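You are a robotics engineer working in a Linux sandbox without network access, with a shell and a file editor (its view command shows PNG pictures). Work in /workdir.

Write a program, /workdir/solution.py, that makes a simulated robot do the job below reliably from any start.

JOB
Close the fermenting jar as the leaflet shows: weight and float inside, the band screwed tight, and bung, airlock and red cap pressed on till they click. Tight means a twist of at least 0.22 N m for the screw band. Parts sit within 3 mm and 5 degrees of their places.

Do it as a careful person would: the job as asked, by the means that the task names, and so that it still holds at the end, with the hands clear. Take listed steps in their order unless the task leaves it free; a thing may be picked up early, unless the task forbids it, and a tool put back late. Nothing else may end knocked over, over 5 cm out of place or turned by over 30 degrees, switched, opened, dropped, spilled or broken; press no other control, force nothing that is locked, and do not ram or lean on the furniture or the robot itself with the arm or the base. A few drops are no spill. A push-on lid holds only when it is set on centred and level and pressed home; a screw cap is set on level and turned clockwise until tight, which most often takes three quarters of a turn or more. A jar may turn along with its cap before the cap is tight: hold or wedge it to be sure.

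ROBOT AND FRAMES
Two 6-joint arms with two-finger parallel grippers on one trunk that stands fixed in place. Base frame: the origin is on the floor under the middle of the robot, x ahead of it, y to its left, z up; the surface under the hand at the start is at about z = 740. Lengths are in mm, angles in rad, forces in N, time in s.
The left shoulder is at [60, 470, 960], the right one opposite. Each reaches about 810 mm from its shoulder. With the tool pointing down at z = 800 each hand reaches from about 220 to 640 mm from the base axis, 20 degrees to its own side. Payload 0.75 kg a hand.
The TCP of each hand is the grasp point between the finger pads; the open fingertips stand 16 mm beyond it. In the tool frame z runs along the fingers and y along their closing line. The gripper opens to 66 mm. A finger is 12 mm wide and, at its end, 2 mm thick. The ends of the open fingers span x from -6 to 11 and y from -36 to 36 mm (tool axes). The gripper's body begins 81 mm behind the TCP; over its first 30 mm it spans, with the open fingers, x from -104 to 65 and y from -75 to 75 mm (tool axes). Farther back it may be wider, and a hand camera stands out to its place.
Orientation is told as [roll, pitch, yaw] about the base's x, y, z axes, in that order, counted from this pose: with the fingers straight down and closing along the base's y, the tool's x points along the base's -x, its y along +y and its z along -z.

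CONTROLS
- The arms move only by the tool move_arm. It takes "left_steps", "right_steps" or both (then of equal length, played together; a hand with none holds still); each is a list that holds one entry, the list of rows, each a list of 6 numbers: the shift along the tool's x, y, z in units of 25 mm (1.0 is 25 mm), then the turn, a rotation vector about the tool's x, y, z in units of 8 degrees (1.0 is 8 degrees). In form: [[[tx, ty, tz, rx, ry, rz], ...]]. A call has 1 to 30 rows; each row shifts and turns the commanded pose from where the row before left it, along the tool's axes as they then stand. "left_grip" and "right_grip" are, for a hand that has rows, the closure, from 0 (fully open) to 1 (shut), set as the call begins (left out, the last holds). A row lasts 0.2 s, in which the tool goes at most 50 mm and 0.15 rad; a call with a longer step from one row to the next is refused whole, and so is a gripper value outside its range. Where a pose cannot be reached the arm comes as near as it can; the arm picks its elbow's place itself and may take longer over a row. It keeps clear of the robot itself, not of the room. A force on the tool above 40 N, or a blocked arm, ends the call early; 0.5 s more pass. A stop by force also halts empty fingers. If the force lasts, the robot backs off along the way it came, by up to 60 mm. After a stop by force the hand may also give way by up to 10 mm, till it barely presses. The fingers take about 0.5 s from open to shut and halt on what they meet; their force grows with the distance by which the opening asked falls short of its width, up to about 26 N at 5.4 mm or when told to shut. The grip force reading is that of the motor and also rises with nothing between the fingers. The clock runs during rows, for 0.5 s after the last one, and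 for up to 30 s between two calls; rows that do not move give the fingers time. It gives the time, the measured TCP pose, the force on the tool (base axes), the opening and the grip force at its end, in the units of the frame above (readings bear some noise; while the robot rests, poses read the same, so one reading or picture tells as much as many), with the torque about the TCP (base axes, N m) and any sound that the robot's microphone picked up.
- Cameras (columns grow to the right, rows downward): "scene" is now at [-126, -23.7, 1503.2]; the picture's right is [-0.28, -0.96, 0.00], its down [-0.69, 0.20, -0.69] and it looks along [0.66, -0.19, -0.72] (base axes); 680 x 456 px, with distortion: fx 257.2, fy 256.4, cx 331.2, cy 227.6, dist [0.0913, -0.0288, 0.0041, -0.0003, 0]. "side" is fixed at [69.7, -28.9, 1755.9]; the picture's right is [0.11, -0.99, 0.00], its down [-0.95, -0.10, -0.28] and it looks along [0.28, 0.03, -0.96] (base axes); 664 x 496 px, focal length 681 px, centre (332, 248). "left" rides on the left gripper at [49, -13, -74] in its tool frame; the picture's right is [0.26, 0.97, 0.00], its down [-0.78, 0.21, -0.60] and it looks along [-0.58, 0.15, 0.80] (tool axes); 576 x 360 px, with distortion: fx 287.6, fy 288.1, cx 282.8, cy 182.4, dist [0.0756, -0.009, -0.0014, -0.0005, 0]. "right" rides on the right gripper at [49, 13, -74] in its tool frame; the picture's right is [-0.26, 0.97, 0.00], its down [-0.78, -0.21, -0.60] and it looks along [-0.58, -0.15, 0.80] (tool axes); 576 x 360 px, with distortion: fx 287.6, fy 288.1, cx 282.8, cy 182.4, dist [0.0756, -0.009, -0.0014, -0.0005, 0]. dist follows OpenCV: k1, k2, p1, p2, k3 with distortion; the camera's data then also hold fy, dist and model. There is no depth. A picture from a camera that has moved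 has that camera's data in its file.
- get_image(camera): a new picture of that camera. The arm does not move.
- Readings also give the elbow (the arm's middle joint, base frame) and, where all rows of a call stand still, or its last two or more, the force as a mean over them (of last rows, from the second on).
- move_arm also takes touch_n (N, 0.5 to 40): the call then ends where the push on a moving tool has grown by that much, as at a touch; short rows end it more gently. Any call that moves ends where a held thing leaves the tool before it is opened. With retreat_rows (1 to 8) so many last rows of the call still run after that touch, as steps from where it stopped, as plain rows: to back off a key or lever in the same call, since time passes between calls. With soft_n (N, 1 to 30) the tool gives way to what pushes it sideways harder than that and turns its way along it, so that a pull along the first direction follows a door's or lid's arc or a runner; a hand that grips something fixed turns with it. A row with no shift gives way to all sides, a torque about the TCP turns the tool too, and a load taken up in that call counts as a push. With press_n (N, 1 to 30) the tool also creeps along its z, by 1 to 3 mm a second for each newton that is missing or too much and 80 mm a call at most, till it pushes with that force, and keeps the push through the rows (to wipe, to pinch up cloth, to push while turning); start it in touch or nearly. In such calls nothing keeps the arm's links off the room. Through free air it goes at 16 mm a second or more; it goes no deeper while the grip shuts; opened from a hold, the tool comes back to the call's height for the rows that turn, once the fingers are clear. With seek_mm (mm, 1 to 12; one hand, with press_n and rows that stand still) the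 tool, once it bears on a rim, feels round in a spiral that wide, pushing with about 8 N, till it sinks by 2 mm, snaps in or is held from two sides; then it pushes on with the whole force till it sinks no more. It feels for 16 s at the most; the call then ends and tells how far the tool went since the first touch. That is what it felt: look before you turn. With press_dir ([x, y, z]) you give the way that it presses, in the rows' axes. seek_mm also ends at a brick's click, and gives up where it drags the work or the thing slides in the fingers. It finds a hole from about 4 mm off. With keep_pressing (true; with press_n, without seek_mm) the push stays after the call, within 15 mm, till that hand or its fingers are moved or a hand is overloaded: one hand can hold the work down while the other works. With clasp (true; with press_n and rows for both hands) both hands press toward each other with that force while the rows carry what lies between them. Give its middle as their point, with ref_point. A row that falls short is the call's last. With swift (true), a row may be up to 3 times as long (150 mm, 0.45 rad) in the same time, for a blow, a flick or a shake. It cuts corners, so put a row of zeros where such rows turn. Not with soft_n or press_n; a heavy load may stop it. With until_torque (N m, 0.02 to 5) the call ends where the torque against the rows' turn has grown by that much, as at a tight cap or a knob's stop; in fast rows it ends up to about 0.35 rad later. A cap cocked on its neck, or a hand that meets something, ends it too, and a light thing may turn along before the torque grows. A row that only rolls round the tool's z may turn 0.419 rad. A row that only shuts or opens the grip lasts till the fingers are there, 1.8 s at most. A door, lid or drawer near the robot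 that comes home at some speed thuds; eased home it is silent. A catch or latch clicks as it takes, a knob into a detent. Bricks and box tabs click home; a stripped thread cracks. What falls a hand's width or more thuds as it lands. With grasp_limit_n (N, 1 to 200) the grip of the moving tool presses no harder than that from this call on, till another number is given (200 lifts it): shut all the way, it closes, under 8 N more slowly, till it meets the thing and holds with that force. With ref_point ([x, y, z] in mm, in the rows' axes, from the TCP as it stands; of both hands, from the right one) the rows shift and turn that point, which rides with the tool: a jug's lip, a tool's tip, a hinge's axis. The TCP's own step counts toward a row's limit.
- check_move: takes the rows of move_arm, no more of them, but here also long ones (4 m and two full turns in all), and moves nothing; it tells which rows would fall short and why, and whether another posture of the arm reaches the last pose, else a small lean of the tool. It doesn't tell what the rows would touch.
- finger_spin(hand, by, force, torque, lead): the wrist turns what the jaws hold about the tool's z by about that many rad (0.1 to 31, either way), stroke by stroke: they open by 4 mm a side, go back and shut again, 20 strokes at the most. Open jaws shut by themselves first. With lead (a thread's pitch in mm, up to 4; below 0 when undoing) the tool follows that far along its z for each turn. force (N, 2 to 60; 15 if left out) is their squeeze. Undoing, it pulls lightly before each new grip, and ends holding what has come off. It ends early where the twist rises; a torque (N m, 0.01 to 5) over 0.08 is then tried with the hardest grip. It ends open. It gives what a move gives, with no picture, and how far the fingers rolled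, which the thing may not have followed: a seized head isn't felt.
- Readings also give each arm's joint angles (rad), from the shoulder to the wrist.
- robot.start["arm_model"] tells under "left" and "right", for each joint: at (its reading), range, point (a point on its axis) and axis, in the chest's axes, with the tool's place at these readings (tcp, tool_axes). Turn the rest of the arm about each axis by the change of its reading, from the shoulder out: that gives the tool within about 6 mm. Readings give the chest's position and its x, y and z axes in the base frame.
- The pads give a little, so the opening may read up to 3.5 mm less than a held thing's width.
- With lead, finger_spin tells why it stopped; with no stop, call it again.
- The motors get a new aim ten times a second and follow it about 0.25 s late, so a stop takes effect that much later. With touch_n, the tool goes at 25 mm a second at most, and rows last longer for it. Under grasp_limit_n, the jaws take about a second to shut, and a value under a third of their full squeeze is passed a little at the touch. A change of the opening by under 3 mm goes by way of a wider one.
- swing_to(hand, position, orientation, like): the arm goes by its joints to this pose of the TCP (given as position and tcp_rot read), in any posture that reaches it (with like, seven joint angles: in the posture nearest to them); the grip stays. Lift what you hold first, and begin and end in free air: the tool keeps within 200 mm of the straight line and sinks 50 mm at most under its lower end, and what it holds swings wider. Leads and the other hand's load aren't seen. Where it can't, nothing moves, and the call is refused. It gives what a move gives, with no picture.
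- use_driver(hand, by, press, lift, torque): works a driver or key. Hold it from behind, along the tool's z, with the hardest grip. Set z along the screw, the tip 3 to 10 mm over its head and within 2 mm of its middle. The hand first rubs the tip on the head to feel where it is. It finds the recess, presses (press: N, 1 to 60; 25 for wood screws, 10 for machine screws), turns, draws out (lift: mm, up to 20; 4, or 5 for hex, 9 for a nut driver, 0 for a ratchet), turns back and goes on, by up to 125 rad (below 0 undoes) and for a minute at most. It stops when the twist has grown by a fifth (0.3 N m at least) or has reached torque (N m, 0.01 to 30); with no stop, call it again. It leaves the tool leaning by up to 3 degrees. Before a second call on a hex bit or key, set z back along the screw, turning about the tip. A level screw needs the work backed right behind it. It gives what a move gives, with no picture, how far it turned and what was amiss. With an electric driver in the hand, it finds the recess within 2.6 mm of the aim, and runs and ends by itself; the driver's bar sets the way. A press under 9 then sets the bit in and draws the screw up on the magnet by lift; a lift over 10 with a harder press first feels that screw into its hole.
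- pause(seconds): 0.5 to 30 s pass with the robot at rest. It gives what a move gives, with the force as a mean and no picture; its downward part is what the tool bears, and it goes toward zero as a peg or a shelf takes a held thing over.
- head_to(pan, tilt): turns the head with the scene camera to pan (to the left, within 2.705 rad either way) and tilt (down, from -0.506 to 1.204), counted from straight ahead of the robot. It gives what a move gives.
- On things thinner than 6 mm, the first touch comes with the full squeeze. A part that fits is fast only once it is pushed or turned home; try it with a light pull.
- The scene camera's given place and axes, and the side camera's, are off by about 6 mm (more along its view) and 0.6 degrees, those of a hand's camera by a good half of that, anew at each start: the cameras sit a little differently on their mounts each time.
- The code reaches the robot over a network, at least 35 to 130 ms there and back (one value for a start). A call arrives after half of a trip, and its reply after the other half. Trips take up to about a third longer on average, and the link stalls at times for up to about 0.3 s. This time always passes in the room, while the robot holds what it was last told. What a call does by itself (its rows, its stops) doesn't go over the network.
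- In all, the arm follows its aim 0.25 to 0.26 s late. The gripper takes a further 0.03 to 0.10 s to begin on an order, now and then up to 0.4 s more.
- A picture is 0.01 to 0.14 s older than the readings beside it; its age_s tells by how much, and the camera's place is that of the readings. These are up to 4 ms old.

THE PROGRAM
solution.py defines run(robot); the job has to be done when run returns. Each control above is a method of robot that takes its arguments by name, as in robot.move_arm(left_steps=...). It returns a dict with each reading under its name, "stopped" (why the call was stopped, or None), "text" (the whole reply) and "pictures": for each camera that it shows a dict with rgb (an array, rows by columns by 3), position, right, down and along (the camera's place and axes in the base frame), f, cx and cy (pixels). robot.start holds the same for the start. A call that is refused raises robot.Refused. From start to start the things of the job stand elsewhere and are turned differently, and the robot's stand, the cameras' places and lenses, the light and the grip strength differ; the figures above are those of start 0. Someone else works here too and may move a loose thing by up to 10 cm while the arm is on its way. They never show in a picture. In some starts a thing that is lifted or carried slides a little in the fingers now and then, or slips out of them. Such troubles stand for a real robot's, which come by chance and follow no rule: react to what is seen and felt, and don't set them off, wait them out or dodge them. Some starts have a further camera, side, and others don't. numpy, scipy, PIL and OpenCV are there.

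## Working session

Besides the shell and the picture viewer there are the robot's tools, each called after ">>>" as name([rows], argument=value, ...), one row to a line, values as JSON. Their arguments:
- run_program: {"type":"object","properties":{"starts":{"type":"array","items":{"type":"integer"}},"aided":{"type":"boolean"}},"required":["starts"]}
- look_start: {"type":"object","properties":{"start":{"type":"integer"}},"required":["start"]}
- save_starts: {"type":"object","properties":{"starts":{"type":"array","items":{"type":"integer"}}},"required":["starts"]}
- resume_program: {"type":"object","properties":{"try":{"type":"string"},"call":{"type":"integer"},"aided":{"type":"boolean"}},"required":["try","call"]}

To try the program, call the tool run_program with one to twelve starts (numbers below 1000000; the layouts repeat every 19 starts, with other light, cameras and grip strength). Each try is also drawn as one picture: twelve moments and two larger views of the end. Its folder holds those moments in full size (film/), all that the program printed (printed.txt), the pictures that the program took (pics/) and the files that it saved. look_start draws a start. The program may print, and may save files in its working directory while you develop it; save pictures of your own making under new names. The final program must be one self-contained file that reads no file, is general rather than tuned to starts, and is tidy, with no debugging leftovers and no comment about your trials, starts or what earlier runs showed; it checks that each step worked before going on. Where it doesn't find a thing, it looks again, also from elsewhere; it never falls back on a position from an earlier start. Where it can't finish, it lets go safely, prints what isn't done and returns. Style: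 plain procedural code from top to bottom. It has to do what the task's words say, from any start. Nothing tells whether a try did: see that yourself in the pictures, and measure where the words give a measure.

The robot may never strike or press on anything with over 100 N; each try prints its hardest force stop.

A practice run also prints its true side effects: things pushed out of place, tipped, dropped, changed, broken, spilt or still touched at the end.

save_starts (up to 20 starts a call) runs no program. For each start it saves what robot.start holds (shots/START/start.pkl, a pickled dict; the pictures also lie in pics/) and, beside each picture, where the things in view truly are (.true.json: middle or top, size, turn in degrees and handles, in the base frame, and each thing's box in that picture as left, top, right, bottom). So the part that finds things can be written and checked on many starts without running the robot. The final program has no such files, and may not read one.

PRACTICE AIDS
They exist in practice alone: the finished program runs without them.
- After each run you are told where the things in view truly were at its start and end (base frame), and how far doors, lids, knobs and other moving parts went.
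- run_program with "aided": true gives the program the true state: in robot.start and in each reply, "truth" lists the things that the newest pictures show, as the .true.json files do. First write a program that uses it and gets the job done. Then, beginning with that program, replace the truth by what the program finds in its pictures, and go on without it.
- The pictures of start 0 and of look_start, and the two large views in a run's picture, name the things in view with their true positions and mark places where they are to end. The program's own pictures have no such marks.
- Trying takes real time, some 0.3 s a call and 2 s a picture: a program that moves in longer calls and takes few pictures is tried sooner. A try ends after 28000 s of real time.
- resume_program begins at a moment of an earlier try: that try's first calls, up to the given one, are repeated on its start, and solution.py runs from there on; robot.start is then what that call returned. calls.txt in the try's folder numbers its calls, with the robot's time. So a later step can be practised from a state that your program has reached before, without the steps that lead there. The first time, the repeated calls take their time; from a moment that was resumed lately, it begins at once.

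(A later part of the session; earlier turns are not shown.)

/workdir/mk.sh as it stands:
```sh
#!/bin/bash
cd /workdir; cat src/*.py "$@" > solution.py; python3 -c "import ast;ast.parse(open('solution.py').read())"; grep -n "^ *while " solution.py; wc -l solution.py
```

```bash
cd /workdir && diff -r src src_057 && echo same && ./mk.sh && wc solution.py && grep -n -i -E "truth|open\(|pickle|debug|trial|start [0-9]" solution.py; awk 'length>120' solution.py | wc -l; python3 -m pyflakes solution.py; python3 -c "import ast;ast.parse(open('solution.py').read())"
```

```text
same
1690 solution.py
 1690 10409 78404 solution.py
0
python3.13: No module named pyflakes
```

```bash
cd /workdir && cat src/10_head.py src/20_arm.py
```

```text
"""Close the fermenting jar: weight, lid, screw band, bung, airlock, float and red cap.

Lengths are in mm and angles in rad. Both arms are first calibrated on the parts board. One hand
then fits each part while the camera of the other hand watches from the side.
"""
import cv2
import numpy as np
from scipy.optimize import least_squares
from scipy.spatial.transform import Rotation

TABLE_Z = 740.0
BOARD = np.array([250.0, 160.0, 18.0])
UP = np.array([0.0, 0.0, 1.0])

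SIDE = {"left": -1.0, "right": 1.0}
OTHER = {"left": "right", "right": "left"}
SHOULDER = {hand: np.array([60.0, -470.0 * side, 960.0]) for hand, side in SIDE.items()}
UPPER_ARM, FOREARM, WRIST, KINK = 305.9, 300.0, 199.8, 0.196
DOWN = np.diag([-1.0, 1.0, -1.0])
FLANGE = np.array([[0.0, 0.0, 1.0], [0.0, 1.0, 0.0], [-1.0, 0.0, 0.0]])
TIP = np.array([4.6, 0.0, 16.0])
ON_AXIS = np.array([0.0, 0.0, 16.0])
HEEL = np.array([8.5, 0.0, 16.0])
FULL_OPENING = 66.0
# With the wrist bent less than this, the readings tell the tool's place badly.
STRAIGHT_WRIST = 0.18
STIFFNESS = np.array([60.0, 265.0, 250.0, 90.0, 270.0, 10.0]) * 1000
# How far a motor's aim leads its joint while the joint falls (first row) or rises (second row).
# The shoulder's lead also grows with how far upper arm, forearm and hand are stretched out.
LEAD = np.array([[-2.5, -2.4, -14.0, 0.0, -7.0, 0.0], [3.0, 8.5, -1.0, 0.0, 1.0, 0.0]]) / 1000
SAG = np.outer([1.0, 0.42], [24.0, 16.0, 8.0]) / 1000
LEAD_RANGE = np.array([12.0, 14.0, 20.0, 0.0, 16.0, 0.0]) / 1000
LEARNING = np.array([0.6, 0.55, 0.6, 0.0, 0.4, 0.0])

# The four corners of a fingertip and of the finger 40 mm back, y counted outward from its pad.
FINGER = np.array([[[9.54, 1.71, 16], [9.54, -0.05, 16], [-0.29, -0.05, 16], [-0.29, 1.71, 16]],
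                   [[17.39, 19.52, -24], [17.39, 3.98, -24], [-14.77, 3.98, -24], [-14.77, 19.52, -24]]])

# Every part is round. Its profile runs through (radius, height), outward along the bottom first.
PROFILE = {
    "jar": [(0, 4.7), (30, 4.7), (31.2, 6), (31.2, 98.2), (0, 98.2)],
    "weight": [(0, 0), (23.2, 0), (23.2, 7.7), (21.3, 10), (6.9, 10), (6.9, 24), (5.5, 25.5), (0, 25.5)],
    "lid": [(7.5, 0), (24.3, 0.2), (24.3, 5.8), (28.5, 5.8), (28.5, 8.8), (11.8, 8.8), (11.8, 17.6), (7.5, 17.2)],
    "band": [(29.5, 0), (31.7, 0), (31.7, 16.5), (30.3, 18), (23.4, 18), (23.4, 16), (29.5, 16)],
    "bung": [(4.7, 0), (5.7, 0), (7.2, 3.5), (7.2, 12), (11.6, 12), (11.6, 24), (4.7, 24)],
    "airlock": [(0, 0), (3, 0), (4, 2.5), (4, 12), (7, 12), (7, 24.5), (16, 26), (16, 76), (0, 76)],
    "float": [(0, 0), (11.9, 0), (11.9, 39), (10, 41), (0, 41)],
    "cap": [(0, 0), (18.6, 0), (18.6, 12), (0, 12)],
}
COLOUR = {"jar": "orange", "weight": "blue", "lid": "white", "band": "yellow", "bung": "black",
          "airlock": "pale blue", "float": "yellow", "cap": "red"}
# These are known by the border of their colour alone, amplified so many times.
GLASSY = {"jar": 60, "airlock": 160}
EDGE_DOUBT = 3.0
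JAR_RADIUS, JAR_HEIGHT, STEM = 35.0, 135.0, 12.0
JAR_WEIGHT = 4.5

ORDER = ("weight", "lid", "band", "bung", "airlock", "float", "cap")
STEPS = ("calibration", "jar's place", *ORDER[:3], "screwing", *ORDER[3:])
TRIES = 8
# What each part sits on, how high its foot then is over that one's foot, how much higher it
# first touches, and how far it may lie to the side and tilt when it is seated.
SEAT = {"weight": ("jar", 99, 36, 2.0, 0.02), "lid": ("jar", 129, 6, 0.2, 0.005),
        "band": ("lid", -2, 11, 0.2, 0.005), "bung": ("lid", 6, 12, 0.4, 0.01),
        "airlock": ("bung", 12, 12, 0.4, 0.02), "float": ("airlock", 29, 47, 1.5, 0.03),
        "cap": ("airlock", 69, 7, 1.5, 0.03)}
THREAD_TRAVEL = 5.0
# The band counts as snug and as tight when it takes so many N m more than while it ran freely.
SNUG, TIGHT = 0.1, 0.28
# How high over its seat a part is let go; for the float, how high the fingertips then stay over the airlock.
RELEASE = {"weight": 2.0, "lid": 0.5, "band": 0.5, "bung": 3.0, "airlock": 4.0, "float": 8.0, "cap": 1.5}
# The parts that click, and the opening with which the fingertips press on their tops.
CLICKING = {"bung": 14.0, "airlock": 28.5, "cap": 4.0}
SLENDER = ("bung", "airlock", "float")
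# Held so lightly, a part can right itself between the fingers.
LIGHT_SQUEEZE = 6
# Height of the fingertips over the part's foot, width when held, opening on the way in, squeeze.
GRASP = {"jar": (119, 58.5, 66, 200), "weight": (18, 13.5, 21, 200), "lid": (13, 22, 40, 200),
         "band": (7, 62, 66, 200), "bung": (16, 23, 40, 200), "airlock": (38, 31, 50, 20),
         "float": (33, 23, 40, 200), "cap": (5.5, 36.5, 54, 200)}
# The tool's leans, the best first. With the weight the fingers have to enter the jar's neck.
LEANS = (0.5, 0.6, 0.4, 0.7, 0.3, 0.8, 0.2, 0.9)
STEEP_LEANS = (0.25, 0.15, 0.35, 0.45)
TOPPLED_LEANS = (0.2, 0.4, 0.6, -0.6, 0.5, -0.5, 0.0, 0.7, -0.7, -0.3)
FLATTEST_LEAN = 1.15
PLUMB_ROLLS = (0.0, 0.4, -0.4, 0.8, -0.8, 1.2, -1.2, 1.6, -1.6)
# Points of the gripper's body, in tool axes.
HAND = np.array([(x, y, z) for x in (-104, -62, -20, 22, 65) for y in (-75, -38, 0, 38, 75) for z in (-81, -111)]
                + [(50, y, z) for y in (-35, 35) for z in (-150, -200)])

# Where to look for a lost thing: from its last place, and from the board's middle.
NEARBY = ((0, 0), (-80, 0), (50, 80), (50, -80))
ALL_OVER = ((50, 200), (50, -50), (100, 350), (150, 50), (50, -220), (-80, 150), (-80, -100))
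GRID_STEP = 4.0
GRID = np.dstack(np.meshgrid(np.arange(180, 700, GRID_STEP), np.arange(-540, 420, GRID_STEP), indexing="ij"))

link = {}
arms = {}
board = {}
things = {}
lost = []
done = set()
missed_grasps = []


# ---------------------------------------------------------------- geometry

def unit(vector):
    return vector / np.maximum(np.linalg.norm(vector, axis=-1, keepdims=True), 1e-9)


def turn(vector):
    return Rotation.from_rotvec(vector).as_matrix()


def about(axis, angle):
    """Rotation about the x (0), y (1) or z (2) axis."""
    i, j = (axis + 1) % 3, (axis + 2) % 3
    matrix = np.eye(3)
    matrix[i, i] = matrix[j, j] = np.cos(angle)
    matrix[j, i], matrix[i, j] = np.sin(angle), -np.sin(angle)
    return matrix


def apart(a, b):
    """Horizontal distance."""
    return np.linalg.norm(np.asarray(a)[..., :2] - np.asarray(b)[..., :2], axis=-1)


def at_height(point, z):
    return np.array([point[0], point[1], z])


def forward(hand, q):
    """Place and axes of the tool for six joint angles."""
    side = SIDE[hand]
    axes = about(2, side * q[0]) @ about(1, q[1])
    place = SHOULDER[hand] + axes @ about(1, KINK)[:, 2] * UPPER_ARM
    axes = axes @ about(1, q[2] - np.pi / 2)
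    place = place + axes[:, 0] * FOREARM
    axes = axes @ about(0, side * q[3]) @ about(1, q[4]) @ about(0, side * q[5])
    return place + axes[:, 0] * WRIST, axes @ FLANGE


def inverse(hand, point, lean, roll=0.0, ref=TIP):
    """Joint angles that put the tool's point ref there, the tool leaning away from the shoulder."""
    lever = about(1, -lean) @ DOWN @ about(2, roll) @ (ref + WRIST * UP)
    away = point - SHOULDER[hand]
    out = np.sqrt(max(away[0] ** 2 + away[1] ** 2 - lever[1] ** 2, 1.0))
    azimuth = np.arctan2(away[1], away[0]) - np.arctan2(lever[1], out)
    r, h = out - lever[0], away[2] - lever[2]
    cosine = (r * r + h * h - UPPER_ARM ** 2 - FOREARM ** 2) / (2 * UPPER_ARM * FOREARM)
    bend = np.arccos(np.clip(cosine, -1, 1))
    lift = np.arctan2(r, h) - np.arctan2(FOREARM * np.sin(bend), UPPER_ARM + FOREARM * np.cos(bend))
    return np.array([SIDE[hand] * azimuth, lift - KINK, bend + KINK, 0.0,
                     np.pi - lean - lift - bend, SIDE[hand] * roll])


def reaches(hand, point, lean, roll=0.0, ref=TIP, bend=0.5):
    """Whether the arm gets there with its elbow still bent that much."""
    q = inverse(hand, point, lean, roll, ref)
    return bend + KINK < q[2] < 2.9 and -1.0 < q[1] < 1.15 and -1.7 < q[4] < 2.1


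# ---------------------------------------------------------------- moving the arms

def call(control, **arguments):
    """Use a control of the robot; keep its readings, and count the clicks and pops that it heard."""
    reply = getattr(link["robot"], control)(**arguments)
    if "left_position" in reply:
        link["reply"] = reply
    heard = reply.get("heard") or ""
    link["clicks"] += heard.count("snap")
    link["pops"] += heard.count("pop")
    link["bung in doubt"] |= "pop" in heard
    return reply


def sounds():
    return link["clicks"] + link["pops"]


def reading(hand, name):
    return np.array(link["reply"][f"{hand}_{name}"], float)


def joints(hand):
    """The joint readings, refined by the finer reading of the tool's place."""
    q = np.delete(reading(hand, "joint angles"), 2)
    miss = reading(hand, "position") - forward(hand, q)[0]
    return q + np.linalg.pinv(levers(hand, q, np.zeros(3)), rcond=0.05) @ miss


def levers(hand, q, ref):
    """How far the tool's point ref moves for each rad of each joint."""
    poses = [forward(hand, q + step) for step in np.eye(7, 6, -1) * 1e-5]
    points = np.array([place + axes @ ref for place, axes in poses])
    return (points[1:] - points[0]).T / 1e-5


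def pose(hand):
    return forward(hand, joints(hand) + arms[hand]["offset"])


def where(hand, ref=TIP):
    place, axes = pose(hand)
    return place + axes @ ref


def attitude(hand):
    """Lean and roll of the tool."""
    q = joints(hand) + arms[hand]["offset"]
    axes = about(2, -SIDE[hand] * q[0]) @ forward(hand, q)[1]
    return np.arctan2(axes[0, 2], -axes[2, 2]), np.arctan2(axes[1, 0], axes[1, 1])


def planar(hand, point, ref):
    """Joint angles at which waist, shoulder and wrist alone have brought the tool's point ref there."""
    q, offset = joints(hand), arms[hand]["offset"]
    q[[3, 5]] = arms[hand]["aim"][[3, 5]]
    for _ in range(3):
        place, axes = forward(hand, q + offset)
        q[[0, 1, 4]] += np.linalg.solve(levers(hand, q + offset, ref)[:, [0, 1, 4]], point - place - axes @ ref)
    return q


def held(hand):
    return arms[hand]["load"] and arms[hand]["load"]["name"]


def aim_for(hand, q, sense=0.0, push=0.0):
    """The motors' aim for joints that fall (sense -1), rest or rise (1) while the tool pushes down with so many N."""
    lead = LEAD + arms[hand]["lead"]
    lead[:, 1] -= SAG @ np.sin(np.cumsum([q[1] + KINK, q[2] - KINK, q[4]]))
    strain = (JAR_WEIGHT * (held(hand) == "jar") - push) * levers(hand, q, ON_AXIS)[2] / STIFFNESS
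    return q + (1 - sense) / 2 * lead[0] + (1 + sense) / 2 * lead[1] + strain


def swing(hand, q):
    """Go by the joints. This also tells where the motors aim."""
    aim = aim_for(hand, q)
    place, axes = forward(hand, aim)
    call("swing_to", hand=hand, position=place.tolist(), like=np.insert(aim, 2, 0.0).tolist(),
         orientation=Rotation.from_matrix(axes @ DOWN).as_euler("xyz").tolist())
    arms[hand]["aim"] = aim


def rest(hand):
    """Set the motors' aim anew, to where the arm stands."""
    arms[hand]["lead"] *= 0
    swing(hand, joints(hand))


def halt(hand):
    """Give up a move that was cut short."""
    rest(hand)
    check_hold(hand)
    raise RuntimeError(f"the {hand} arm was stopped on its way")


def play(hand, aims, opening=None, **options):
    """Send a series of joint aims as rows. Tells whether the arm could take them all."""
    arm = arms[hand]
    rows = []
    for aim in aims:
        row = row_between(hand, arm["aim"], aim)
        count = 2 + int(max(np.linalg.norm(row[:3]) / 1.8, np.linalg.norm(row[3:])))
        series = np.linspace(arm["aim"], aim, count)
        rows += [row_between(hand, *pair) for pair in zip(series, series[1:])]
        arm["aim"] = aim
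    if opening is not None:
        options[f"{hand}_grip"] = float(np.clip(1 - opening / FULL_OPENING, 0, 1))
    for first in range(0, len(rows), 30):
        reply = call("move_arm", **{f"{hand}_steps": [rows[first:first + 30]]}, **options)
        if reply["stopped"]:
            halt(hand)
        if "out of reach" in reply["text"]:
            rest(hand)
            return False
    return True


def row_between(hand, first, second):
    (start, axes), (end, turned) = forward(hand, first), forward(hand, second)
    spin = Rotation.from_matrix(axes.T @ turned).as_rotvec()
    return np.r_[(end - start) @ axes / 25, np.degrees(spin) / 8].tolist()


def drive(hand, path, ref=TIP, learn=True, **options):
    """Follow a joint path, each motor leading by its friction, and end with the motors at ease.
    In free air, what the joints then miss corrects their leads. Tells whether the arm took the whole path."""
    steps = np.diff(path, axis=0)
    senses = np.sign(steps) * (np.abs(steps) > 1e-5)
    aims = [aim_for(hand, q, sense) for q, sense in zip(path, [senses[0], *senses])]
    if np.abs(steps[0]).max() < 0.015:
        del aims[0]
    if not play(hand, aims + [aims[-1], aim_for(hand, path[-1])], **options):
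        return False
    if learn and np.abs(path[-1] - joints(hand))[[0, 1, 2, 4]].max() > 0.06:
        halt(hand)
    if learn and held(hand) != "jar":
        miss = path[-1] - planar(hand, where(hand, ref), ref)
        shares = 0.75 + np.outer([-0.25, 0.25], senses[-1])
        arms[hand]["lead"] = np.clip(arms[hand]["lead"] + LEARNING * shares * miss, -LEAD_RANGE, LEAD_RANGE)
    return True


def move(hand, point, lean, roll=0.0, ref=TIP, step=25.0, **options):
    """Bring the tool's point ref there in a straight line.
    Where the wrist passes through straight, the arm may stop short, and it needs time to settle."""
    if not reaches(hand, point, lean, roll, ref, bend=0.2):
        raise RuntimeError(f"the {hand} arm cannot reach {np.round(point)}")
    for _ in range(3):
        start, end = np.r_[where(hand, ref), attitude(hand)], np.r_[point, lean, roll]
        count = 2 + int(np.linalg.norm((end - start) / [step, step, step, 0.08, 0.12]))
        path = np.array([inverse(hand, s[:3], s[3], s[4], ref) for s in np.linspace(start, end, count)])
        if drive(hand, path - arms[hand]["offset"], ref, **options):
            if np.abs(path[:, 4]).min() < STRAIGHT_WRIST:
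                call("pause", seconds=1.0)
            return
    halt(hand)


def nudge(hand, shift, ref=TIP, **options):
    """A small shift by the waist, shoulder and wrist; the elbow, which sticks, stays as it is."""
    start, end = (planar(hand, where(hand, ref) + each, ref) for each in (0.0, shift))
    effect = np.abs(end - start) * np.linalg.norm(levers(hand, start, ref), axis=0)
    drive(hand, [start, np.where(effect > [0.3, 0.5, 0, 0, 0.3, 0], end, start)], ref, **options)


def settle(hand, point, ref=TIP, within=0.5):
    """Nudge the tool's point ref until it is there. Tells whether it got there."""
    for _ in range(8):
        miss = point - where(hand, ref)
        if np.hypot(*miss[:2]) < within and abs(miss[2]) < 2 * within:
            return True
        nudge(hand, miss, ref)
    return False


def grip(hand, opening, force=200):
    """Set the opening of the fingers; gives the width at which they stand."""
    play(hand, [arms[hand]["aim"]] * (5 if force > 8 else 9), opening=opening, grasp_limit_n=force)
    return float(reading(hand, "grip_width"))


def park_place(hand):
    return np.array([330.0, -430.0 * SIDE[hand], 1040.0])
```

>>> run_program(starts=[800,801,802,803,804,805,806,807,808,809,810,811])

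```text
start 800: the program ran to its end; ended at 187 s after 110 calls; force stops 6, the hardest at 40 N; side effects: none; picture: runs/059_start800/film.png
truly, at the start (base frame, mm): fermenting jar middle [481.0, 71.0, 807.0], turned -60.0 degrees; pickling weight middle [331.0, -68.0, 771.0], turned -84.0 degrees; airlock lid middle [411.0, -60.0, 767.0], turned -84.0 degrees; airlock float middle [332.0, -128.0, 779.0], turned -84.0 degrees; screw band middle [414.0, -145.0, 767.0], turned -84.0 degrees; rubber bung middle [380.0, -377.0, 752.0], turned -175.0 degrees; airlock middle [365.0, 135.0, 778.0], turned -109.0 degrees; airlock cap middle [349.0, -240.0, 764.0], turned -84.0 degrees; airlock parts board middle [379.0, -148.0, 749.0], turned -84.0 degrees
truly, at the end (base frame, mm): fermenting jar middle [567.0, 24.0, 807.0], turned -53.0 degrees; pickling weight middle [331.0, -69.0, 771.0], turned -84.0 degrees; airlock lid middle [392.0, -92.0, 767.0], turned -77.0 degrees; airlock float middle [332.0, -129.0, 779.0], turned -84.0 degrees; screw band middle [414.0, -148.0, 767.0], turned -83.0 degrees; rubber bung middle [380.0, -377.0, 752.0], turned -175.0 degrees; airlock middle [365.0, 135.0, 778.0], turned -109.0 degrees; airlock cap middle [348.0, -241.0, 764.0], turned -84.0 degrees; airlock parts board middle [379.0, -150.0, 749.0], turned -84.0 degrees; shipping label middle [545.0, 720.0, 815.0], turned -90.0 degrees
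Trouble: the jar is not where it should be
Trouble: the right arm was stopped on its way
Trouble: the right arm was stopped on its way
Trouble: the right arm was stopped on its way
Trouble: the right arm was stopped on its way
Trouble: the right arm was stopped on its way
Trouble: the right arm was stopped on its way
Trouble: the jar is not where it should be
Not done: jar's place, weight, lid, band, screwing, bung, airlock, float, cap

start 801: the program ran to its end; ended at 589 s after 413 calls; force stops 0; side effects: none; picture: runs/059_start801/film.png
truly, at the start (base frame, mm): fermenting jar middle [375.0, 161.0, 807.0], turned -109.0 degrees; pickling weight middle [335.0, -96.0, 771.0], turned -86.0 degrees; airlock lid middle [415.0, -90.0, 767.0], turned -86.0 degrees; airlock float middle [335.0, -156.0, 779.0], turned -86.0 degrees; screw band middle [416.0, -175.0, 767.0], turned -86.0 degrees; rubber bung middle [542.0, 114.0, 752.0], turned -8.0 degrees; airlock middle [574.0, -27.0, 778.0], turned -31.0 degrees; airlock cap middle [348.0, -268.0, 764.0], turned -86.0 degrees; airlock parts board middle [381.0, -177.0, 749.0], turned -86.0 degrees
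truly, at the end (base frame, mm): fermenting jar middle [347.0, 98.0, 807.0], turned -123.0 degrees; pickling weight middle [348.0, 98.0, 852.0], turned -80.0 degrees; airlock lid middle [348.0, 98.0, 878.0], turned -76.0 degrees; airlock float middle [350.0, 98.0, 937.0], turned -71.0 degrees; screw band middle [347.0, 98.0, 871.0], turned -164.0 degrees; rubber bung middle [348.0, 98.0, 887.0], turned -27.0 degrees; airlock middle [348.0, 98.0, 925.0], turned -9.0 degrees; airlock cap middle [348.0, 97.0, 962.0], turned -57.0 degrees; airlock parts board middle [381.0, -177.0, 749.0], turned -86.0 degrees; shipping label middle [545.0, 720.0, 815.0], turned -90.0 degrees

start 802: the program ran to its end; ended at 674 s after 466 calls; force stops 0; side effects: none; picture: runs/059_start802/film.png
truly, at the start (base frame, mm): fermenting jar middle [337.0, 65.0, 807.0], turned 28.0 degrees; pickling weight middle [311.0, -224.0, 771.0], turned -82.0 degrees; airlock lid middle [390.0, -212.0, 767.0], turned -82.0 degrees; airlock float middle [314.0, -284.0, 779.0], turned -82.0 degrees; screw band middle [397.0, -297.0, 767.0], turned -82.0 degrees; rubber bung middle [482.0, -122.0, 752.0], turned -21.0 degrees; airlock middle [403.0, -34.0, 778.0], turned -53.0 degrees; airlock cap middle [335.0, -395.0, 764.0], turned -82.0 degrees; airlock parts board middle [362.0, -302.0, 749.0], turned -82.0 degrees; fermenting jar leaflet middle [704.0, 10.0, 873.0], turned -91.0 degrees
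truly, at the end (base frame, mm): fermenting jar middle [309.0, 43.0, 807.0], turned 13.0 degrees; pickling weight middle [309.0, 43.0, 852.0], turned -69.0 degrees; airlock lid middle [309.0, 43.0, 878.0], turned -66.0 degrees; airlock float middle [308.0, 43.0, 937.0], turned -54.0 degrees; screw band middle [309.0, 43.0, 871.0], turned -151.0 degrees; rubber bung middle [309.0, 43.0, 887.0], turned 40.0 degrees; airlock middle [309.0, 43.0, 925.0], turned -40.0 degrees; airlock cap middle [309.0, 43.0, 962.0], turned -34.0 degrees; airlock parts board middle [362.0, -302.0, 749.0], turned -82.0 degrees; shipping label middle [495.0, 620.0, 815.0], turned -90.0 degrees; label feeder middle [521.0, 620.0, 777.0], turned -90.0 degrees
Trouble: the bung is not where it should be

start 803: the program ran to its end; ended at 645 s after 445 calls; force stops 0; side effects: none; picture: runs/059_start803/film.png
truly, at the start (base frame, mm): fermenting jar middle [434.0, 244.0, 807.0], turned 171.0 degrees; pickling weight middle [345.0, -95.0, 771.0], turned -89.0 degrees; airlock lid middle [425.0, -93.0, 767.0], turned -89.0 degrees; airlock float middle [341.0, -155.0, 779.0], turned -89.0 degrees; screw band middle [422.0, -178.0, 767.0], turned -89.0 degrees; rubber bung middle [291.0, -12.0, 752.0], turned -144.0 degrees; airlock middle [436.0, 142.0, 778.0], turned 38.0 degrees; airlock cap middle [349.0, -268.0, 764.0], turned -89.0 degrees; airlock parts board middle [387.0, -179.0, 749.0], turned -89.0 degrees; fermenting jar leaflet middle [667.0, 113.0, 873.0], turned -107.0 degrees
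truly, at the end (base frame, mm): fermenting jar middle [335.0, 76.0, 807.0], turned 139.0 degrees; pickling weight middle [335.0, 76.0, 852.0], turned -86.0 degrees; airlock lid middle [335.0, 76.0, 878.0], turned -79.0 degrees; airlock float middle [336.0, 75.0, 937.0], turned -74.0 degrees; screw band middle [335.0, 76.0, 871.0], turned -167.0 degrees; rubber bung middle [335.0, 76.0, 887.0], turned -142.0 degrees; airlock middle [335.0, 76.0, 925.0], turned 24.0 degrees; airlock cap middle [335.0, 76.0, 962.0], turned -64.0 degrees; airlock parts board middle [387.0, -179.0, 749.0], turned -89.0 degrees; shipping label middle [495.0, 720.0, 815.0], turned -90.0 degrees

start 804: the program ran to its end; ended at 659 s after 486 calls; force stops 0; side effects: none; picture: runs/059_start804/film.png
truly, at the start (base frame, mm): fermenting jar middle [432.0, 89.0, 807.0], turned 116.0 degrees; pickling weight middle [334.0, -116.0, 771.0], turned -101.0 degrees; airlock lid middle [413.0, -131.0, 767.0], turned -101.0 degrees; airlock float middle [318.0, -174.0, 779.0], turned -101.0 degrees; screw band middle [391.0, -214.0, 767.0], turned -101.0 degrees; rubber bung middle [359.0, -397.0, 752.0], turned -70.0 degrees; airlock middle [473.0, -23.0, 778.0], turned -92.0 degrees; airlock cap middle [301.0, -285.0, 764.0], turned -101.0 degrees; airlock parts board middle [357.0, -207.0, 749.0], turned -101.0 degrees; fermenting jar leaflet middle [630.0, 89.0, 873.0], turned -82.0 degrees
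truly, at the end (base frame, mm): fermenting jar middle [351.0, 36.0, 807.0], turned 94.0 degrees; pickling weight middle [352.0, 37.0, 852.0], turned -102.0 degrees; airlock lid middle [351.0, 36.0, 878.0], turned -107.0 degrees; airlock float middle [351.0, 36.0, 937.0], turned -91.0 degrees; screw band middle [351.0, 36.0, 871.0], turned 160.0 degrees; rubber bung middle [351.0, 36.0, 887.0], turned -7.0 degrees; airlock middle [351.0, 36.0, 925.0], turned -79.0 degrees; airlock cap middle [351.0, 36.0, 962.0], turned -78.0 degrees; shipping label middle [495.0, 670.0, 815.0], turned -90.0 degrees; airlock parts board middle [357.0, -207.0, 749.0], turned -101.0 degrees; label feeder middle [521.0, 670.0, 777.0], turned -90.0 degrees

start 805: the program ran to its end; ended at 744 s after 500 calls; force stops 0; side effects: none; picture: runs/059_start805/film.png
truly, at the start (base frame, mm): fermenting jar middle [467.0, 195.0, 807.0], turned 45.0 degrees; pickling weight middle [331.0, 37.0, 771.0], turned -81.0 degrees; airlock lid middle [410.0, 49.0, 767.0], turned -81.0 degrees; airlock float middle [335.0, -23.0, 779.0], turned -81.0 degrees; screw band middle [418.0, -36.0, 767.0], turned -81.0 degrees; rubber bung middle [533.0, 23.0, 752.0], turned -142.0 degrees; airlock middle [559.0, -243.0, 778.0], turned 170.0 degrees; airlock cap middle [357.0, -134.0, 764.0], turned -81.0 degrees; airlock parts board middle [383.0, -41.0, 749.0], turned -81.0 degrees; fermenting jar leaflet middle [680.0, 204.0, 873.0], turned -85.0 degrees
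truly, at the end (base frame, mm): fermenting jar middle [340.0, 188.0, 807.0], turned -19.0 degrees; pickling weight middle [341.0, 190.0, 852.0], turned -119.0 degrees; airlock lid middle [340.0, 188.0, 878.0], turned -127.0 degrees; airlock float middle [340.0, 187.0, 937.0], turned -65.0 degrees; screw band middle [340.0, 188.0, 871.0], turned 137.0 degrees; rubber bung middle [340.0, 188.0, 887.0], turned -145.0 degrees; airlock middle [340.0, 188.0, 925.0], turned -146.0 degrees; airlock cap middle [340.0, 188.0, 962.0], turned -62.0 degrees

start 806: the program ran to its end; ended at 618 s after 426 calls; force stops 0; side effects: none; picture: runs/059_start806/film.png
truly, at the start (base frame, mm): fermenting jar middle [403.0, 103.0, 807.0], turned 56.0 degrees; pickling weight middle [325.0, -20.0, 771.0], turned -91.0 degrees; airlock lid middle [404.0, -22.0, 767.0], turned -91.0 degrees; airlock float middle [318.0, -79.0, 779.0], turned -91.0 degrees; screw band middle [397.0, -106.0, 767.0], turned -91.0 degrees; rubber bung middle [508.0, -113.0, 752.0], turned -28.0 degrees; airlock middle [485.0, -299.0, 778.0], turned 49.0 degrees; airlock cap middle [320.0, -193.0, 764.0], turned -91.0 degrees; airlock parts board middle [362.0, -106.0, 749.0], turned -91.0 degrees; fermenting jar leaflet middle [711.0, 171.0, 873.0], turned -106.0 degrees
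truly, at the end (base frame, mm): fermenting jar middle [405.0, 103.0, 807.0], turned 46.0 degrees; pickling weight middle [406.0, 102.0, 852.0], turned -85.0 degrees; airlock lid middle [406.0, 103.0, 878.0], turned -96.0 degrees; airlock float middle [406.0, 103.0, 937.0], turned -76.0 degrees; screw band middle [405.0, 103.0, 871.0], turned 175.0 degrees; rubber bung middle [406.0, 103.0, 887.0], turned -8.0 degrees; airlock middle [406.0, 103.0, 925.0], turned 74.0 degrees; airlock cap middle [405.0, 103.0, 962.0], turned -79.0 degrees; shipping label middle [545.0, 720.0, 815.0], turned -90.0 degrees; airlock parts board middle [362.0, -106.0, 749.0], turned -91.0 degrees

start 807: the program ran to its end; ended at 720 s after 512 calls; force stops 0; side effects: none; picture: runs/059_start807/film.png
truly, at the start (base frame, mm): fermenting jar middle [357.0, 11.0, 807.0], turned -113.0 degrees; pickling weight middle [390.0, -125.0, 771.0], turned -90.0 degrees; airlock lid middle [470.0, -125.0, 767.0], turned -90.0 degrees; airlock float middle [385.0, -185.0, 779.0], turned -90.0 degrees; screw band middle [465.0, -210.0, 767.0], turned -90.0 degrees; rubber bung middle [390.0, -235.0, 758.0], turned -90.0 degrees; airlock middle [293.0, -260.0, 778.0], turned 119.0 degrees; airlock cap middle [390.0, -298.0, 764.0], turned -90.0 degrees; airlock parts board middle [430.0, -210.0, 749.0], turned -90.0 degrees; fermenting jar leaflet middle [752.0, 81.0, 873.0], turned -104.0 degrees
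truly, at the end (base frame, mm): fermenting jar middle [387.0, 50.0, 807.0], turned -128.0 degrees; pickling weight middle [386.0, 50.0, 852.0], turned -91.0 degrees; airlock lid middle [387.0, 50.0, 878.0], turned -85.0 degrees; airlock float middle [387.0, 51.0, 937.0], turned -75.0 degrees; screw band middle [387.0, 50.0, 871.0], turned -174.0 degrees; rubber bung middle [387.0, 50.0, 887.0], turned -68.0 degrees; airlock middle [387.0, 50.0, 925.0], turned 133.0 degrees; airlock cap middle [387.0, 50.0, 962.0], turned -59.0 degrees; airlock parts board middle [430.0, -210.0, 749.0], turned -90.0 degrees; shipping label middle [545.0, 670.0, 815.0], turned -90.0 degrees; label feeder middle [571.0, 670.0, 777.0], turned -90.0 degrees
Trouble: the jar is not where it should be

start 808: the program ran to its end; ended at 710 s after 465 calls; force stops 0; side effects: none; picture: runs/059_start808/film.png
truly, at the start (base frame, mm): fermenting jar middle [479.0, 200.0, 807.0], turned -86.0 degrees; pickling weight middle [303.0, -17.0, 771.0], turned -88.0 degrees; airlock lid middle [383.0, -14.0, 767.0], turned -88.0 degrees; airlock float middle [300.0, -77.0, 779.0], turned -88.0 degrees; screw band middle [381.0, -100.0, 767.0], turned -88.0 degrees; rubber bung middle [512.0, -67.0, 752.0], turned -26.0 degrees; airlock middle [518.0, -174.0, 778.0], turned 176.0 degrees; airlock cap middle [309.0, -190.0, 764.0], turned -88.0 degrees; airlock parts board middle [346.0, -101.0, 749.0], turned -88.0 degrees; fermenting jar leaflet middle [698.0, 256.0, 873.0], turned -78.0 degrees
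truly, at the end (base frame, mm): fermenting jar middle [359.0, 90.0, 807.0], turned -114.0 degrees; pickling weight middle [360.0, 91.0, 852.0], turned -97.0 degrees; airlock lid middle [359.0, 90.0, 878.0], turned -98.0 degrees; airlock float middle [359.0, 90.0, 937.0], turned -84.0 degrees; screw band middle [359.0, 90.0, 871.0], turned 176.0 degrees; rubber bung middle [359.0, 90.0, 887.0], turned -5.0 degrees; airlock middle [359.0, 90.0, 925.0], turned -155.0 degrees; airlock cap middle [359.0, 90.0, 962.0], turned -74.0 degrees; shipping label middle [495.0, 770.0, 815.0], turned -90.0 degrees
Trouble: the lid is not where it should be

start 809: the program ran to its end; ended at 610 s after 425 calls; force stops 0; side effects: none; picture: runs/059_start809/film.png
truly, at the start (base frame, mm): fermenting jar middle [396.0, 228.0, 807.0], turned -142.0 degrees; pickling weight middle [305.0, -115.0, 771.0], turned -80.0 degrees; airlock lid middle [384.0, -101.0, 767.0], turned -80.0 degrees; airlock float middle [311.0, -175.0, 779.0], turned -80.0 degrees; screw band middle [395.0, -185.0, 767.0], turned -80.0 degrees; rubber bung middle [292.0, -9.0, 752.0], turned -149.0 degrees; airlock middle [420.0, -2.0, 778.0], turned -173.0 degrees; airlock cap middle [337.0, -285.0, 764.0], turned -80.0 degrees; airlock parts board middle [360.0, -192.0, 749.0], turned -80.0 degrees; fermenting jar leaflet middle [620.0, 142.0, 873.0], turned -81.0 degrees
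truly, at the end (base frame, mm): fermenting jar middle [323.0, 99.0, 807.0], turned -170.0 degrees; pickling weight middle [323.0, 99.0, 852.0], turned -81.0 degrees; airlock lid middle [323.0, 99.0, 878.0], turned -72.0 degrees; airlock float middle [322.0, 99.0, 937.0], turned -64.0 degrees; screw band middle [323.0, 99.0, 871.0], turned -163.0 degrees; rubber bung middle [323.0, 99.0, 887.0], turned -146.0 degrees; airlock middle [323.0, 99.0, 925.0], turned -161.0 degrees; airlock cap middle [323.0, 99.0, 962.0], turned -44.0 degrees; airlock parts board middle [360.0, -192.0, 749.0], turned -80.0 degrees; shipping label middle [445.0, 720.0, 815.0], turned -90.0 degrees; label feeder middle [471.0, 720.0, 777.0], turned -90.0 degrees

start 810: the program ran to its end; ended at 682 s after 463 calls; force stops 0; side effects: none; picture: runs/059_start810/film.png
truly, at the start (base frame, mm): fermenting jar middle [440.0, 88.0, 807.0], turned 105.0 degrees; pickling weight middle [306.0, -82.0, 771.0], turned -79.0 degrees; airlock lid middle [384.0, -66.0, 767.0], turned -79.0 degrees; airlock float middle [313.0, -142.0, 779.0], turned -79.0 degrees; screw band middle [396.0, -151.0, 767.0], turned -79.0 degrees; rubber bung middle [559.0, -95.0, 752.0], turned 96.0 degrees; airlock middle [569.0, -13.0, 778.0], turned -79.0 degrees; airlock cap middle [340.0, -252.0, 764.0], turned -79.0 degrees; airlock parts board middle [362.0, -158.0, 749.0], turned -79.0 degrees
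truly, at the end (base frame, mm): fermenting jar middle [402.0, 55.0, 807.0], turned 83.0 degrees; pickling weight middle [402.0, 54.0, 852.0], turned -80.0 degrees; airlock lid middle [402.0, 55.0, 878.0], turned -81.0 degrees; airlock float middle [402.0, 55.0, 937.0], turned -62.0 degrees; screw band middle [402.0, 55.0, 871.0], turned 179.0 degrees; rubber bung middle [402.0, 55.0, 887.0], turned 118.0 degrees; airlock middle [402.0, 55.0, 925.0], turned -64.0 degrees; airlock cap middle [402.0, 54.0, 962.0], turned -59.0 degrees; airlock parts board middle [362.0, -158.0, 749.0], turned -79.0 degrees; shipping label middle [545.0, 720.0, 815.0], turned -90.0 degrees

start 811: the program ran to its end; ended at 615 s after 416 calls; force stops 0; side effects: none; picture: runs/059_start811/film.png
truly, at the start (base frame, mm): fermenting jar middle [395.0, 173.0, 807.0], turned 71.0 degrees; pickling weight middle [332.0, -17.0, 771.0], turned -100.0 degrees; airlock lid middle [411.0, -32.0, 767.0], turned -100.0 degrees; airlock float middle [316.0, -75.0, 779.0], turned -100.0 degrees; screw band middle [390.0, -115.0, 767.0], turned -100.0 degrees; rubber bung middle [537.0, 153.0, 752.0], turned -97.0 degrees; airlock middle [565.0, -269.0, 778.0], turned -168.0 degrees; airlock cap middle [301.0, -187.0, 764.0], turned -100.0 degrees; airlock parts board middle [356.0, -108.0, 749.0], turned -100.0 degrees
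truly, at the end (base frame, mm): fermenting jar middle [332.0, 128.0, 807.0], turned 48.0 degrees; pickling weight middle [332.0, 127.0, 852.0], turned -104.0 degrees; airlock lid middle [332.0, 128.0, 878.0], turned -111.0 degrees; airlock float middle [331.0, 128.0, 937.0], turned -87.0 degrees; screw band middle [332.0, 128.0, 871.0], turned 156.0 degrees; rubber bung middle [332.0, 128.0, 887.0], turned -117.0 degrees; airlock middle [332.0, 128.0, 925.0], turned -128.0 degrees; airlock cap middle [332.0, 128.0, 962.0], turned -84.0 degrees; shipping label middle [545.0, 720.0, 815.0], turned -90.0 degrees; airlock parts board middle [356.0, -108.0, 749.0], turned -100.0 degrees
```

```bash
cd /workdir && cat src/90_run.py
```

```text
# ---------------------------------------------------------------- the job

def wake(robot):
    link.update(robot=robot, reply=robot.start, clicks=0, pops=0, gap=np.zeros(3))
    link["bung in doubt"] = False
    for state in (board, things, done, missed_grasps):
        state.clear()
    lost[:] = ["jar", *ORDER]
    for hand in SIDE:
        arms[hand] = {"offset": np.zeros(6), "lead": np.zeros((2, 6)), "load": None, "aim": joints(hand)}
        (place, axes), view = pose(hand), as_view(robot.start["pictures"][hand])
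        arms[hand]["mount"] = {"place": (view["place"] - place) @ axes, "axes": axes.T @ view["axes"]}


def withdraw(hand):
    """Bring the hand clear of the things; it keeps what it holds."""
    if not held(hand) and reading(hand, "finger_force") > 2:
        grip(hand, FULL_OPENING)
    park(hand)


def take_stock():
    """After a trouble: look for what is lost, free the hands and see that all is within their reach."""
    for hand in SIDE:
        withdraw(hand)
    if "calibration" in done:
        survey([])
        for hand in filter(held, SIDE):
            set_down(hand)
        arrange_jar()


def do_step(step):
    if step == "calibration":
        get_bearings()
    elif step == "jar's place":
        arrange_jar()
    elif step == "screwing":
        screw_band()
    else:
        fit_part(step)
    done.add(step)


def carry_on():
    """Do the steps that are left, in their order."""
    for step in STEPS:
        if step not in done:
            do_step(step)
        secure()


def succeeds(action, *arguments):
    """Do something, and report a trouble that stops it."""
    try:
        action(*arguments)
    except (RuntimeError, link["robot"].Refused) as trouble:
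        print(f"Trouble: {trouble}")
        return False
    return True


def run(robot):
    wake(robot)
    setbacks = []
    for attempt in range(TRIES * (len(STEPS) + 1)):
        if (attempt == 0 or succeeds(take_stock)) and succeeds(carry_on):
            break
        setbacks.append(len(done))
        if setbacks.count(len(done)) == TRIES:
            left = [step for step in STEPS if step not in done]
            print(f"Not done: {', '.join(left) or 'pressing the parts on till they click'}")
            break
    for hand in SIDE:
        for _ in range(TRIES):
            if held(hand):
                succeeds(set_down, hand)
        succeeds(withdraw, hand)
```

View /workdir/runs/059_start800/film.png

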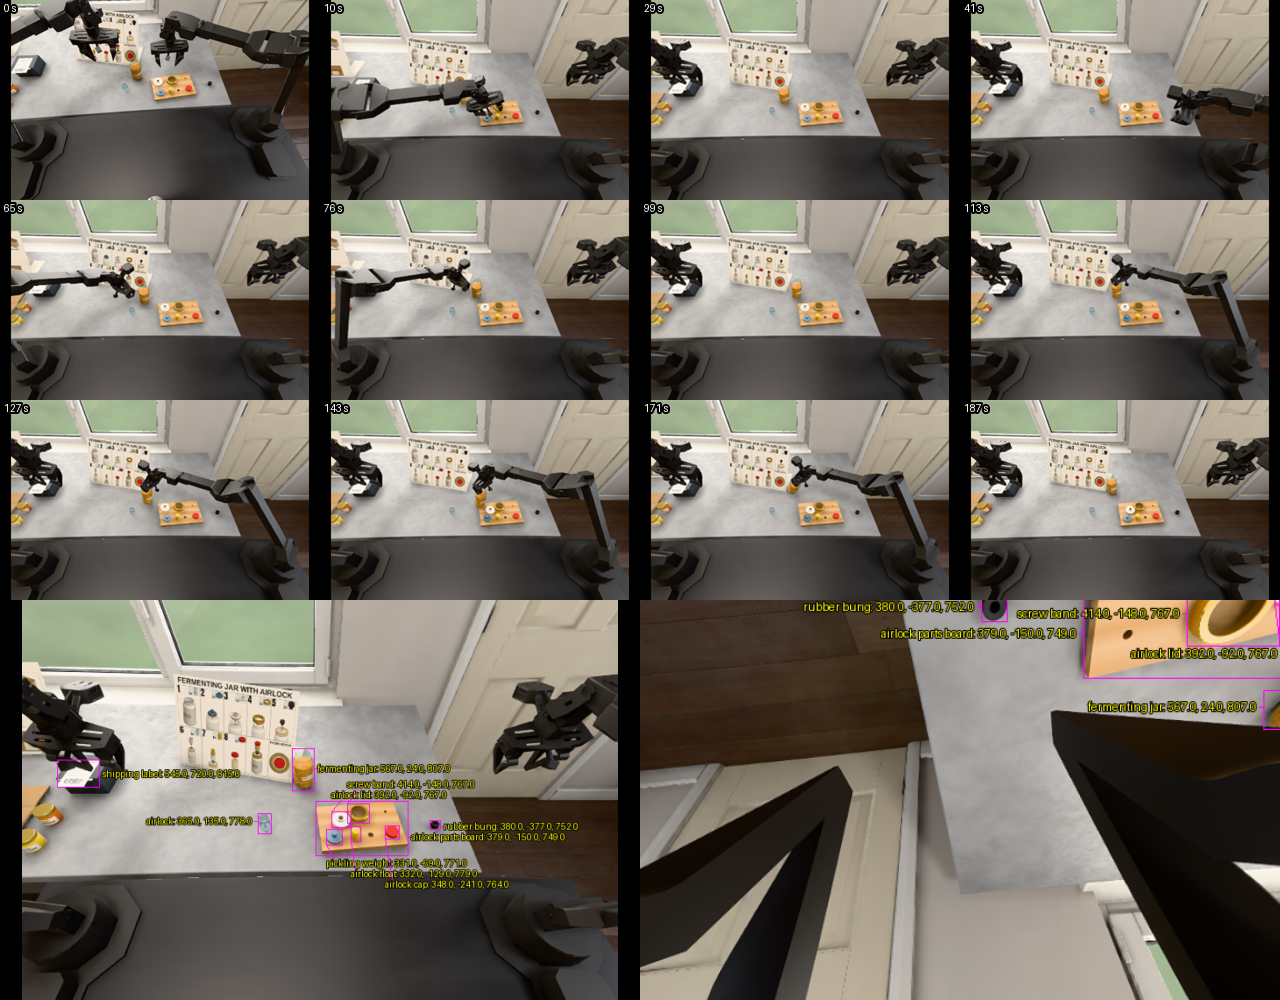

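```bash
cd /workdir && ls runs/059_start800 runs/059_start800/pics | head -120; cut -c1-260 runs/059_start800/calls.txt | sed -n 25,112p
```

```text
runs/059_start800:
calls.txt
film
film.png
pics
printed.txt
solution.py

runs/059_start800/pics:
000_left.json
000_left.png
000_right.json
000_right.png
000_scene.json
000_scene.png
000_side.json
000_side.png
004_scene.json
004_scene.png
007_left.json
007_left.png
009_left.json
009_left.png
012_left.json
012_left.png
014_left.json
014_left.png
017_left.json
017_left.png
019_left.json
019_left.png
023_right.json
023_right.png
026_right.json
026_right.png
028_right.json
028_right.png
031_right.json
031_right.png
033_right.json
033_right.png
036_right.json
036_right.png
040_left.json
040_left.png
063_left.json
063_left.png
067_right.json
067_right.png
070_right.json
070_right.png
132_right.json
132_right.png
25 41.4 s get_image
26 44.4 s move_arm
27 44.5 s get_image
28 47.5 s move_arm
29 47.6 s get_image
30 51.0 s move_arm
31 65.3 s move_arm
32 65.4 s get_image
33 67.6 s move_arm
34 68.8 s move_arm
35 70.0 s move_arm
36 71.2 s move_arm
37 72.3 s move_arm
38 73.5 s move_arm
39 74.9 s move_arm
40 76.3 s move_arm
41 77.7 s move_arm
42 78.9 s move_arm
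43 80.1 s move_arm
44 81.2 s move_arm
45 83.2 s move_arm
46 85.2 s move_arm
47 86.8 s move_arm
48 88.2 s move_arm
49 92.4 s move_arm
50 95.6 s move_arm
51 95.6 s get_image
52 98.8 s move_arm
53 102.8 s move_arm
54 102.9 s get_image
55 106.9 s move_arm
56 106.9 s get_image
57 109.2 s move_arm
58 110.6 s move_arm
59 111.7 s move_arm
60 112.9 s move_arm
61 114.3 s move_arm
62 115.5 s move_arm
63 116.7 s move_arm
64 118.0 s move_arm
65 119.8 s move_arm
66 121.2 s move_arm
67 123.5 s move_arm
68 124.9 s move_arm
69 125.7 s swing_to
70 127.5 s move_arm
71 128.6 s move_arm
72 129.4 s swing_to
73 131.1 s move_arm
74 132.3 s move_arm
75 133.1 s swing_to
76 134.7 s move_arm
77 135.6 s move_arm
78 136.3 s swing_to
79 137.9 s move_arm
80 139.2 s move_arm
81 140.0 s swing_to
82 141.3 s move_arm
83 142.6 s move_arm
84 143.4 s swing_to
85 144.8 s move_arm
86 149.0 s move_arm
87 153.0 s move_arm
88 155.4 s move_arm
89 156.6 s move_arm
90 157.8 s move_arm
91 159.2 s move_arm
92 160.3 s move_arm
93 161.5 s move_arm
94 162.8 s move_arm
95 164.0 s move_arm
96 165.2 s move_arm
97 166.4 s move_arm
98 167.6 s move_arm
99 168.7 s move_arm
100 169.9 s move_arm
101 171.1 s move_arm
102 172.3 s move_arm
103 173.5 s move_arm
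104 174.7 s move_arm
105 176.4 s move_arm
106 177.8 s move_arm
107 180.3 s move_arm
108 182.3 s move_arm
109 182.4 s get_image
110 186.6 s move_arm
```

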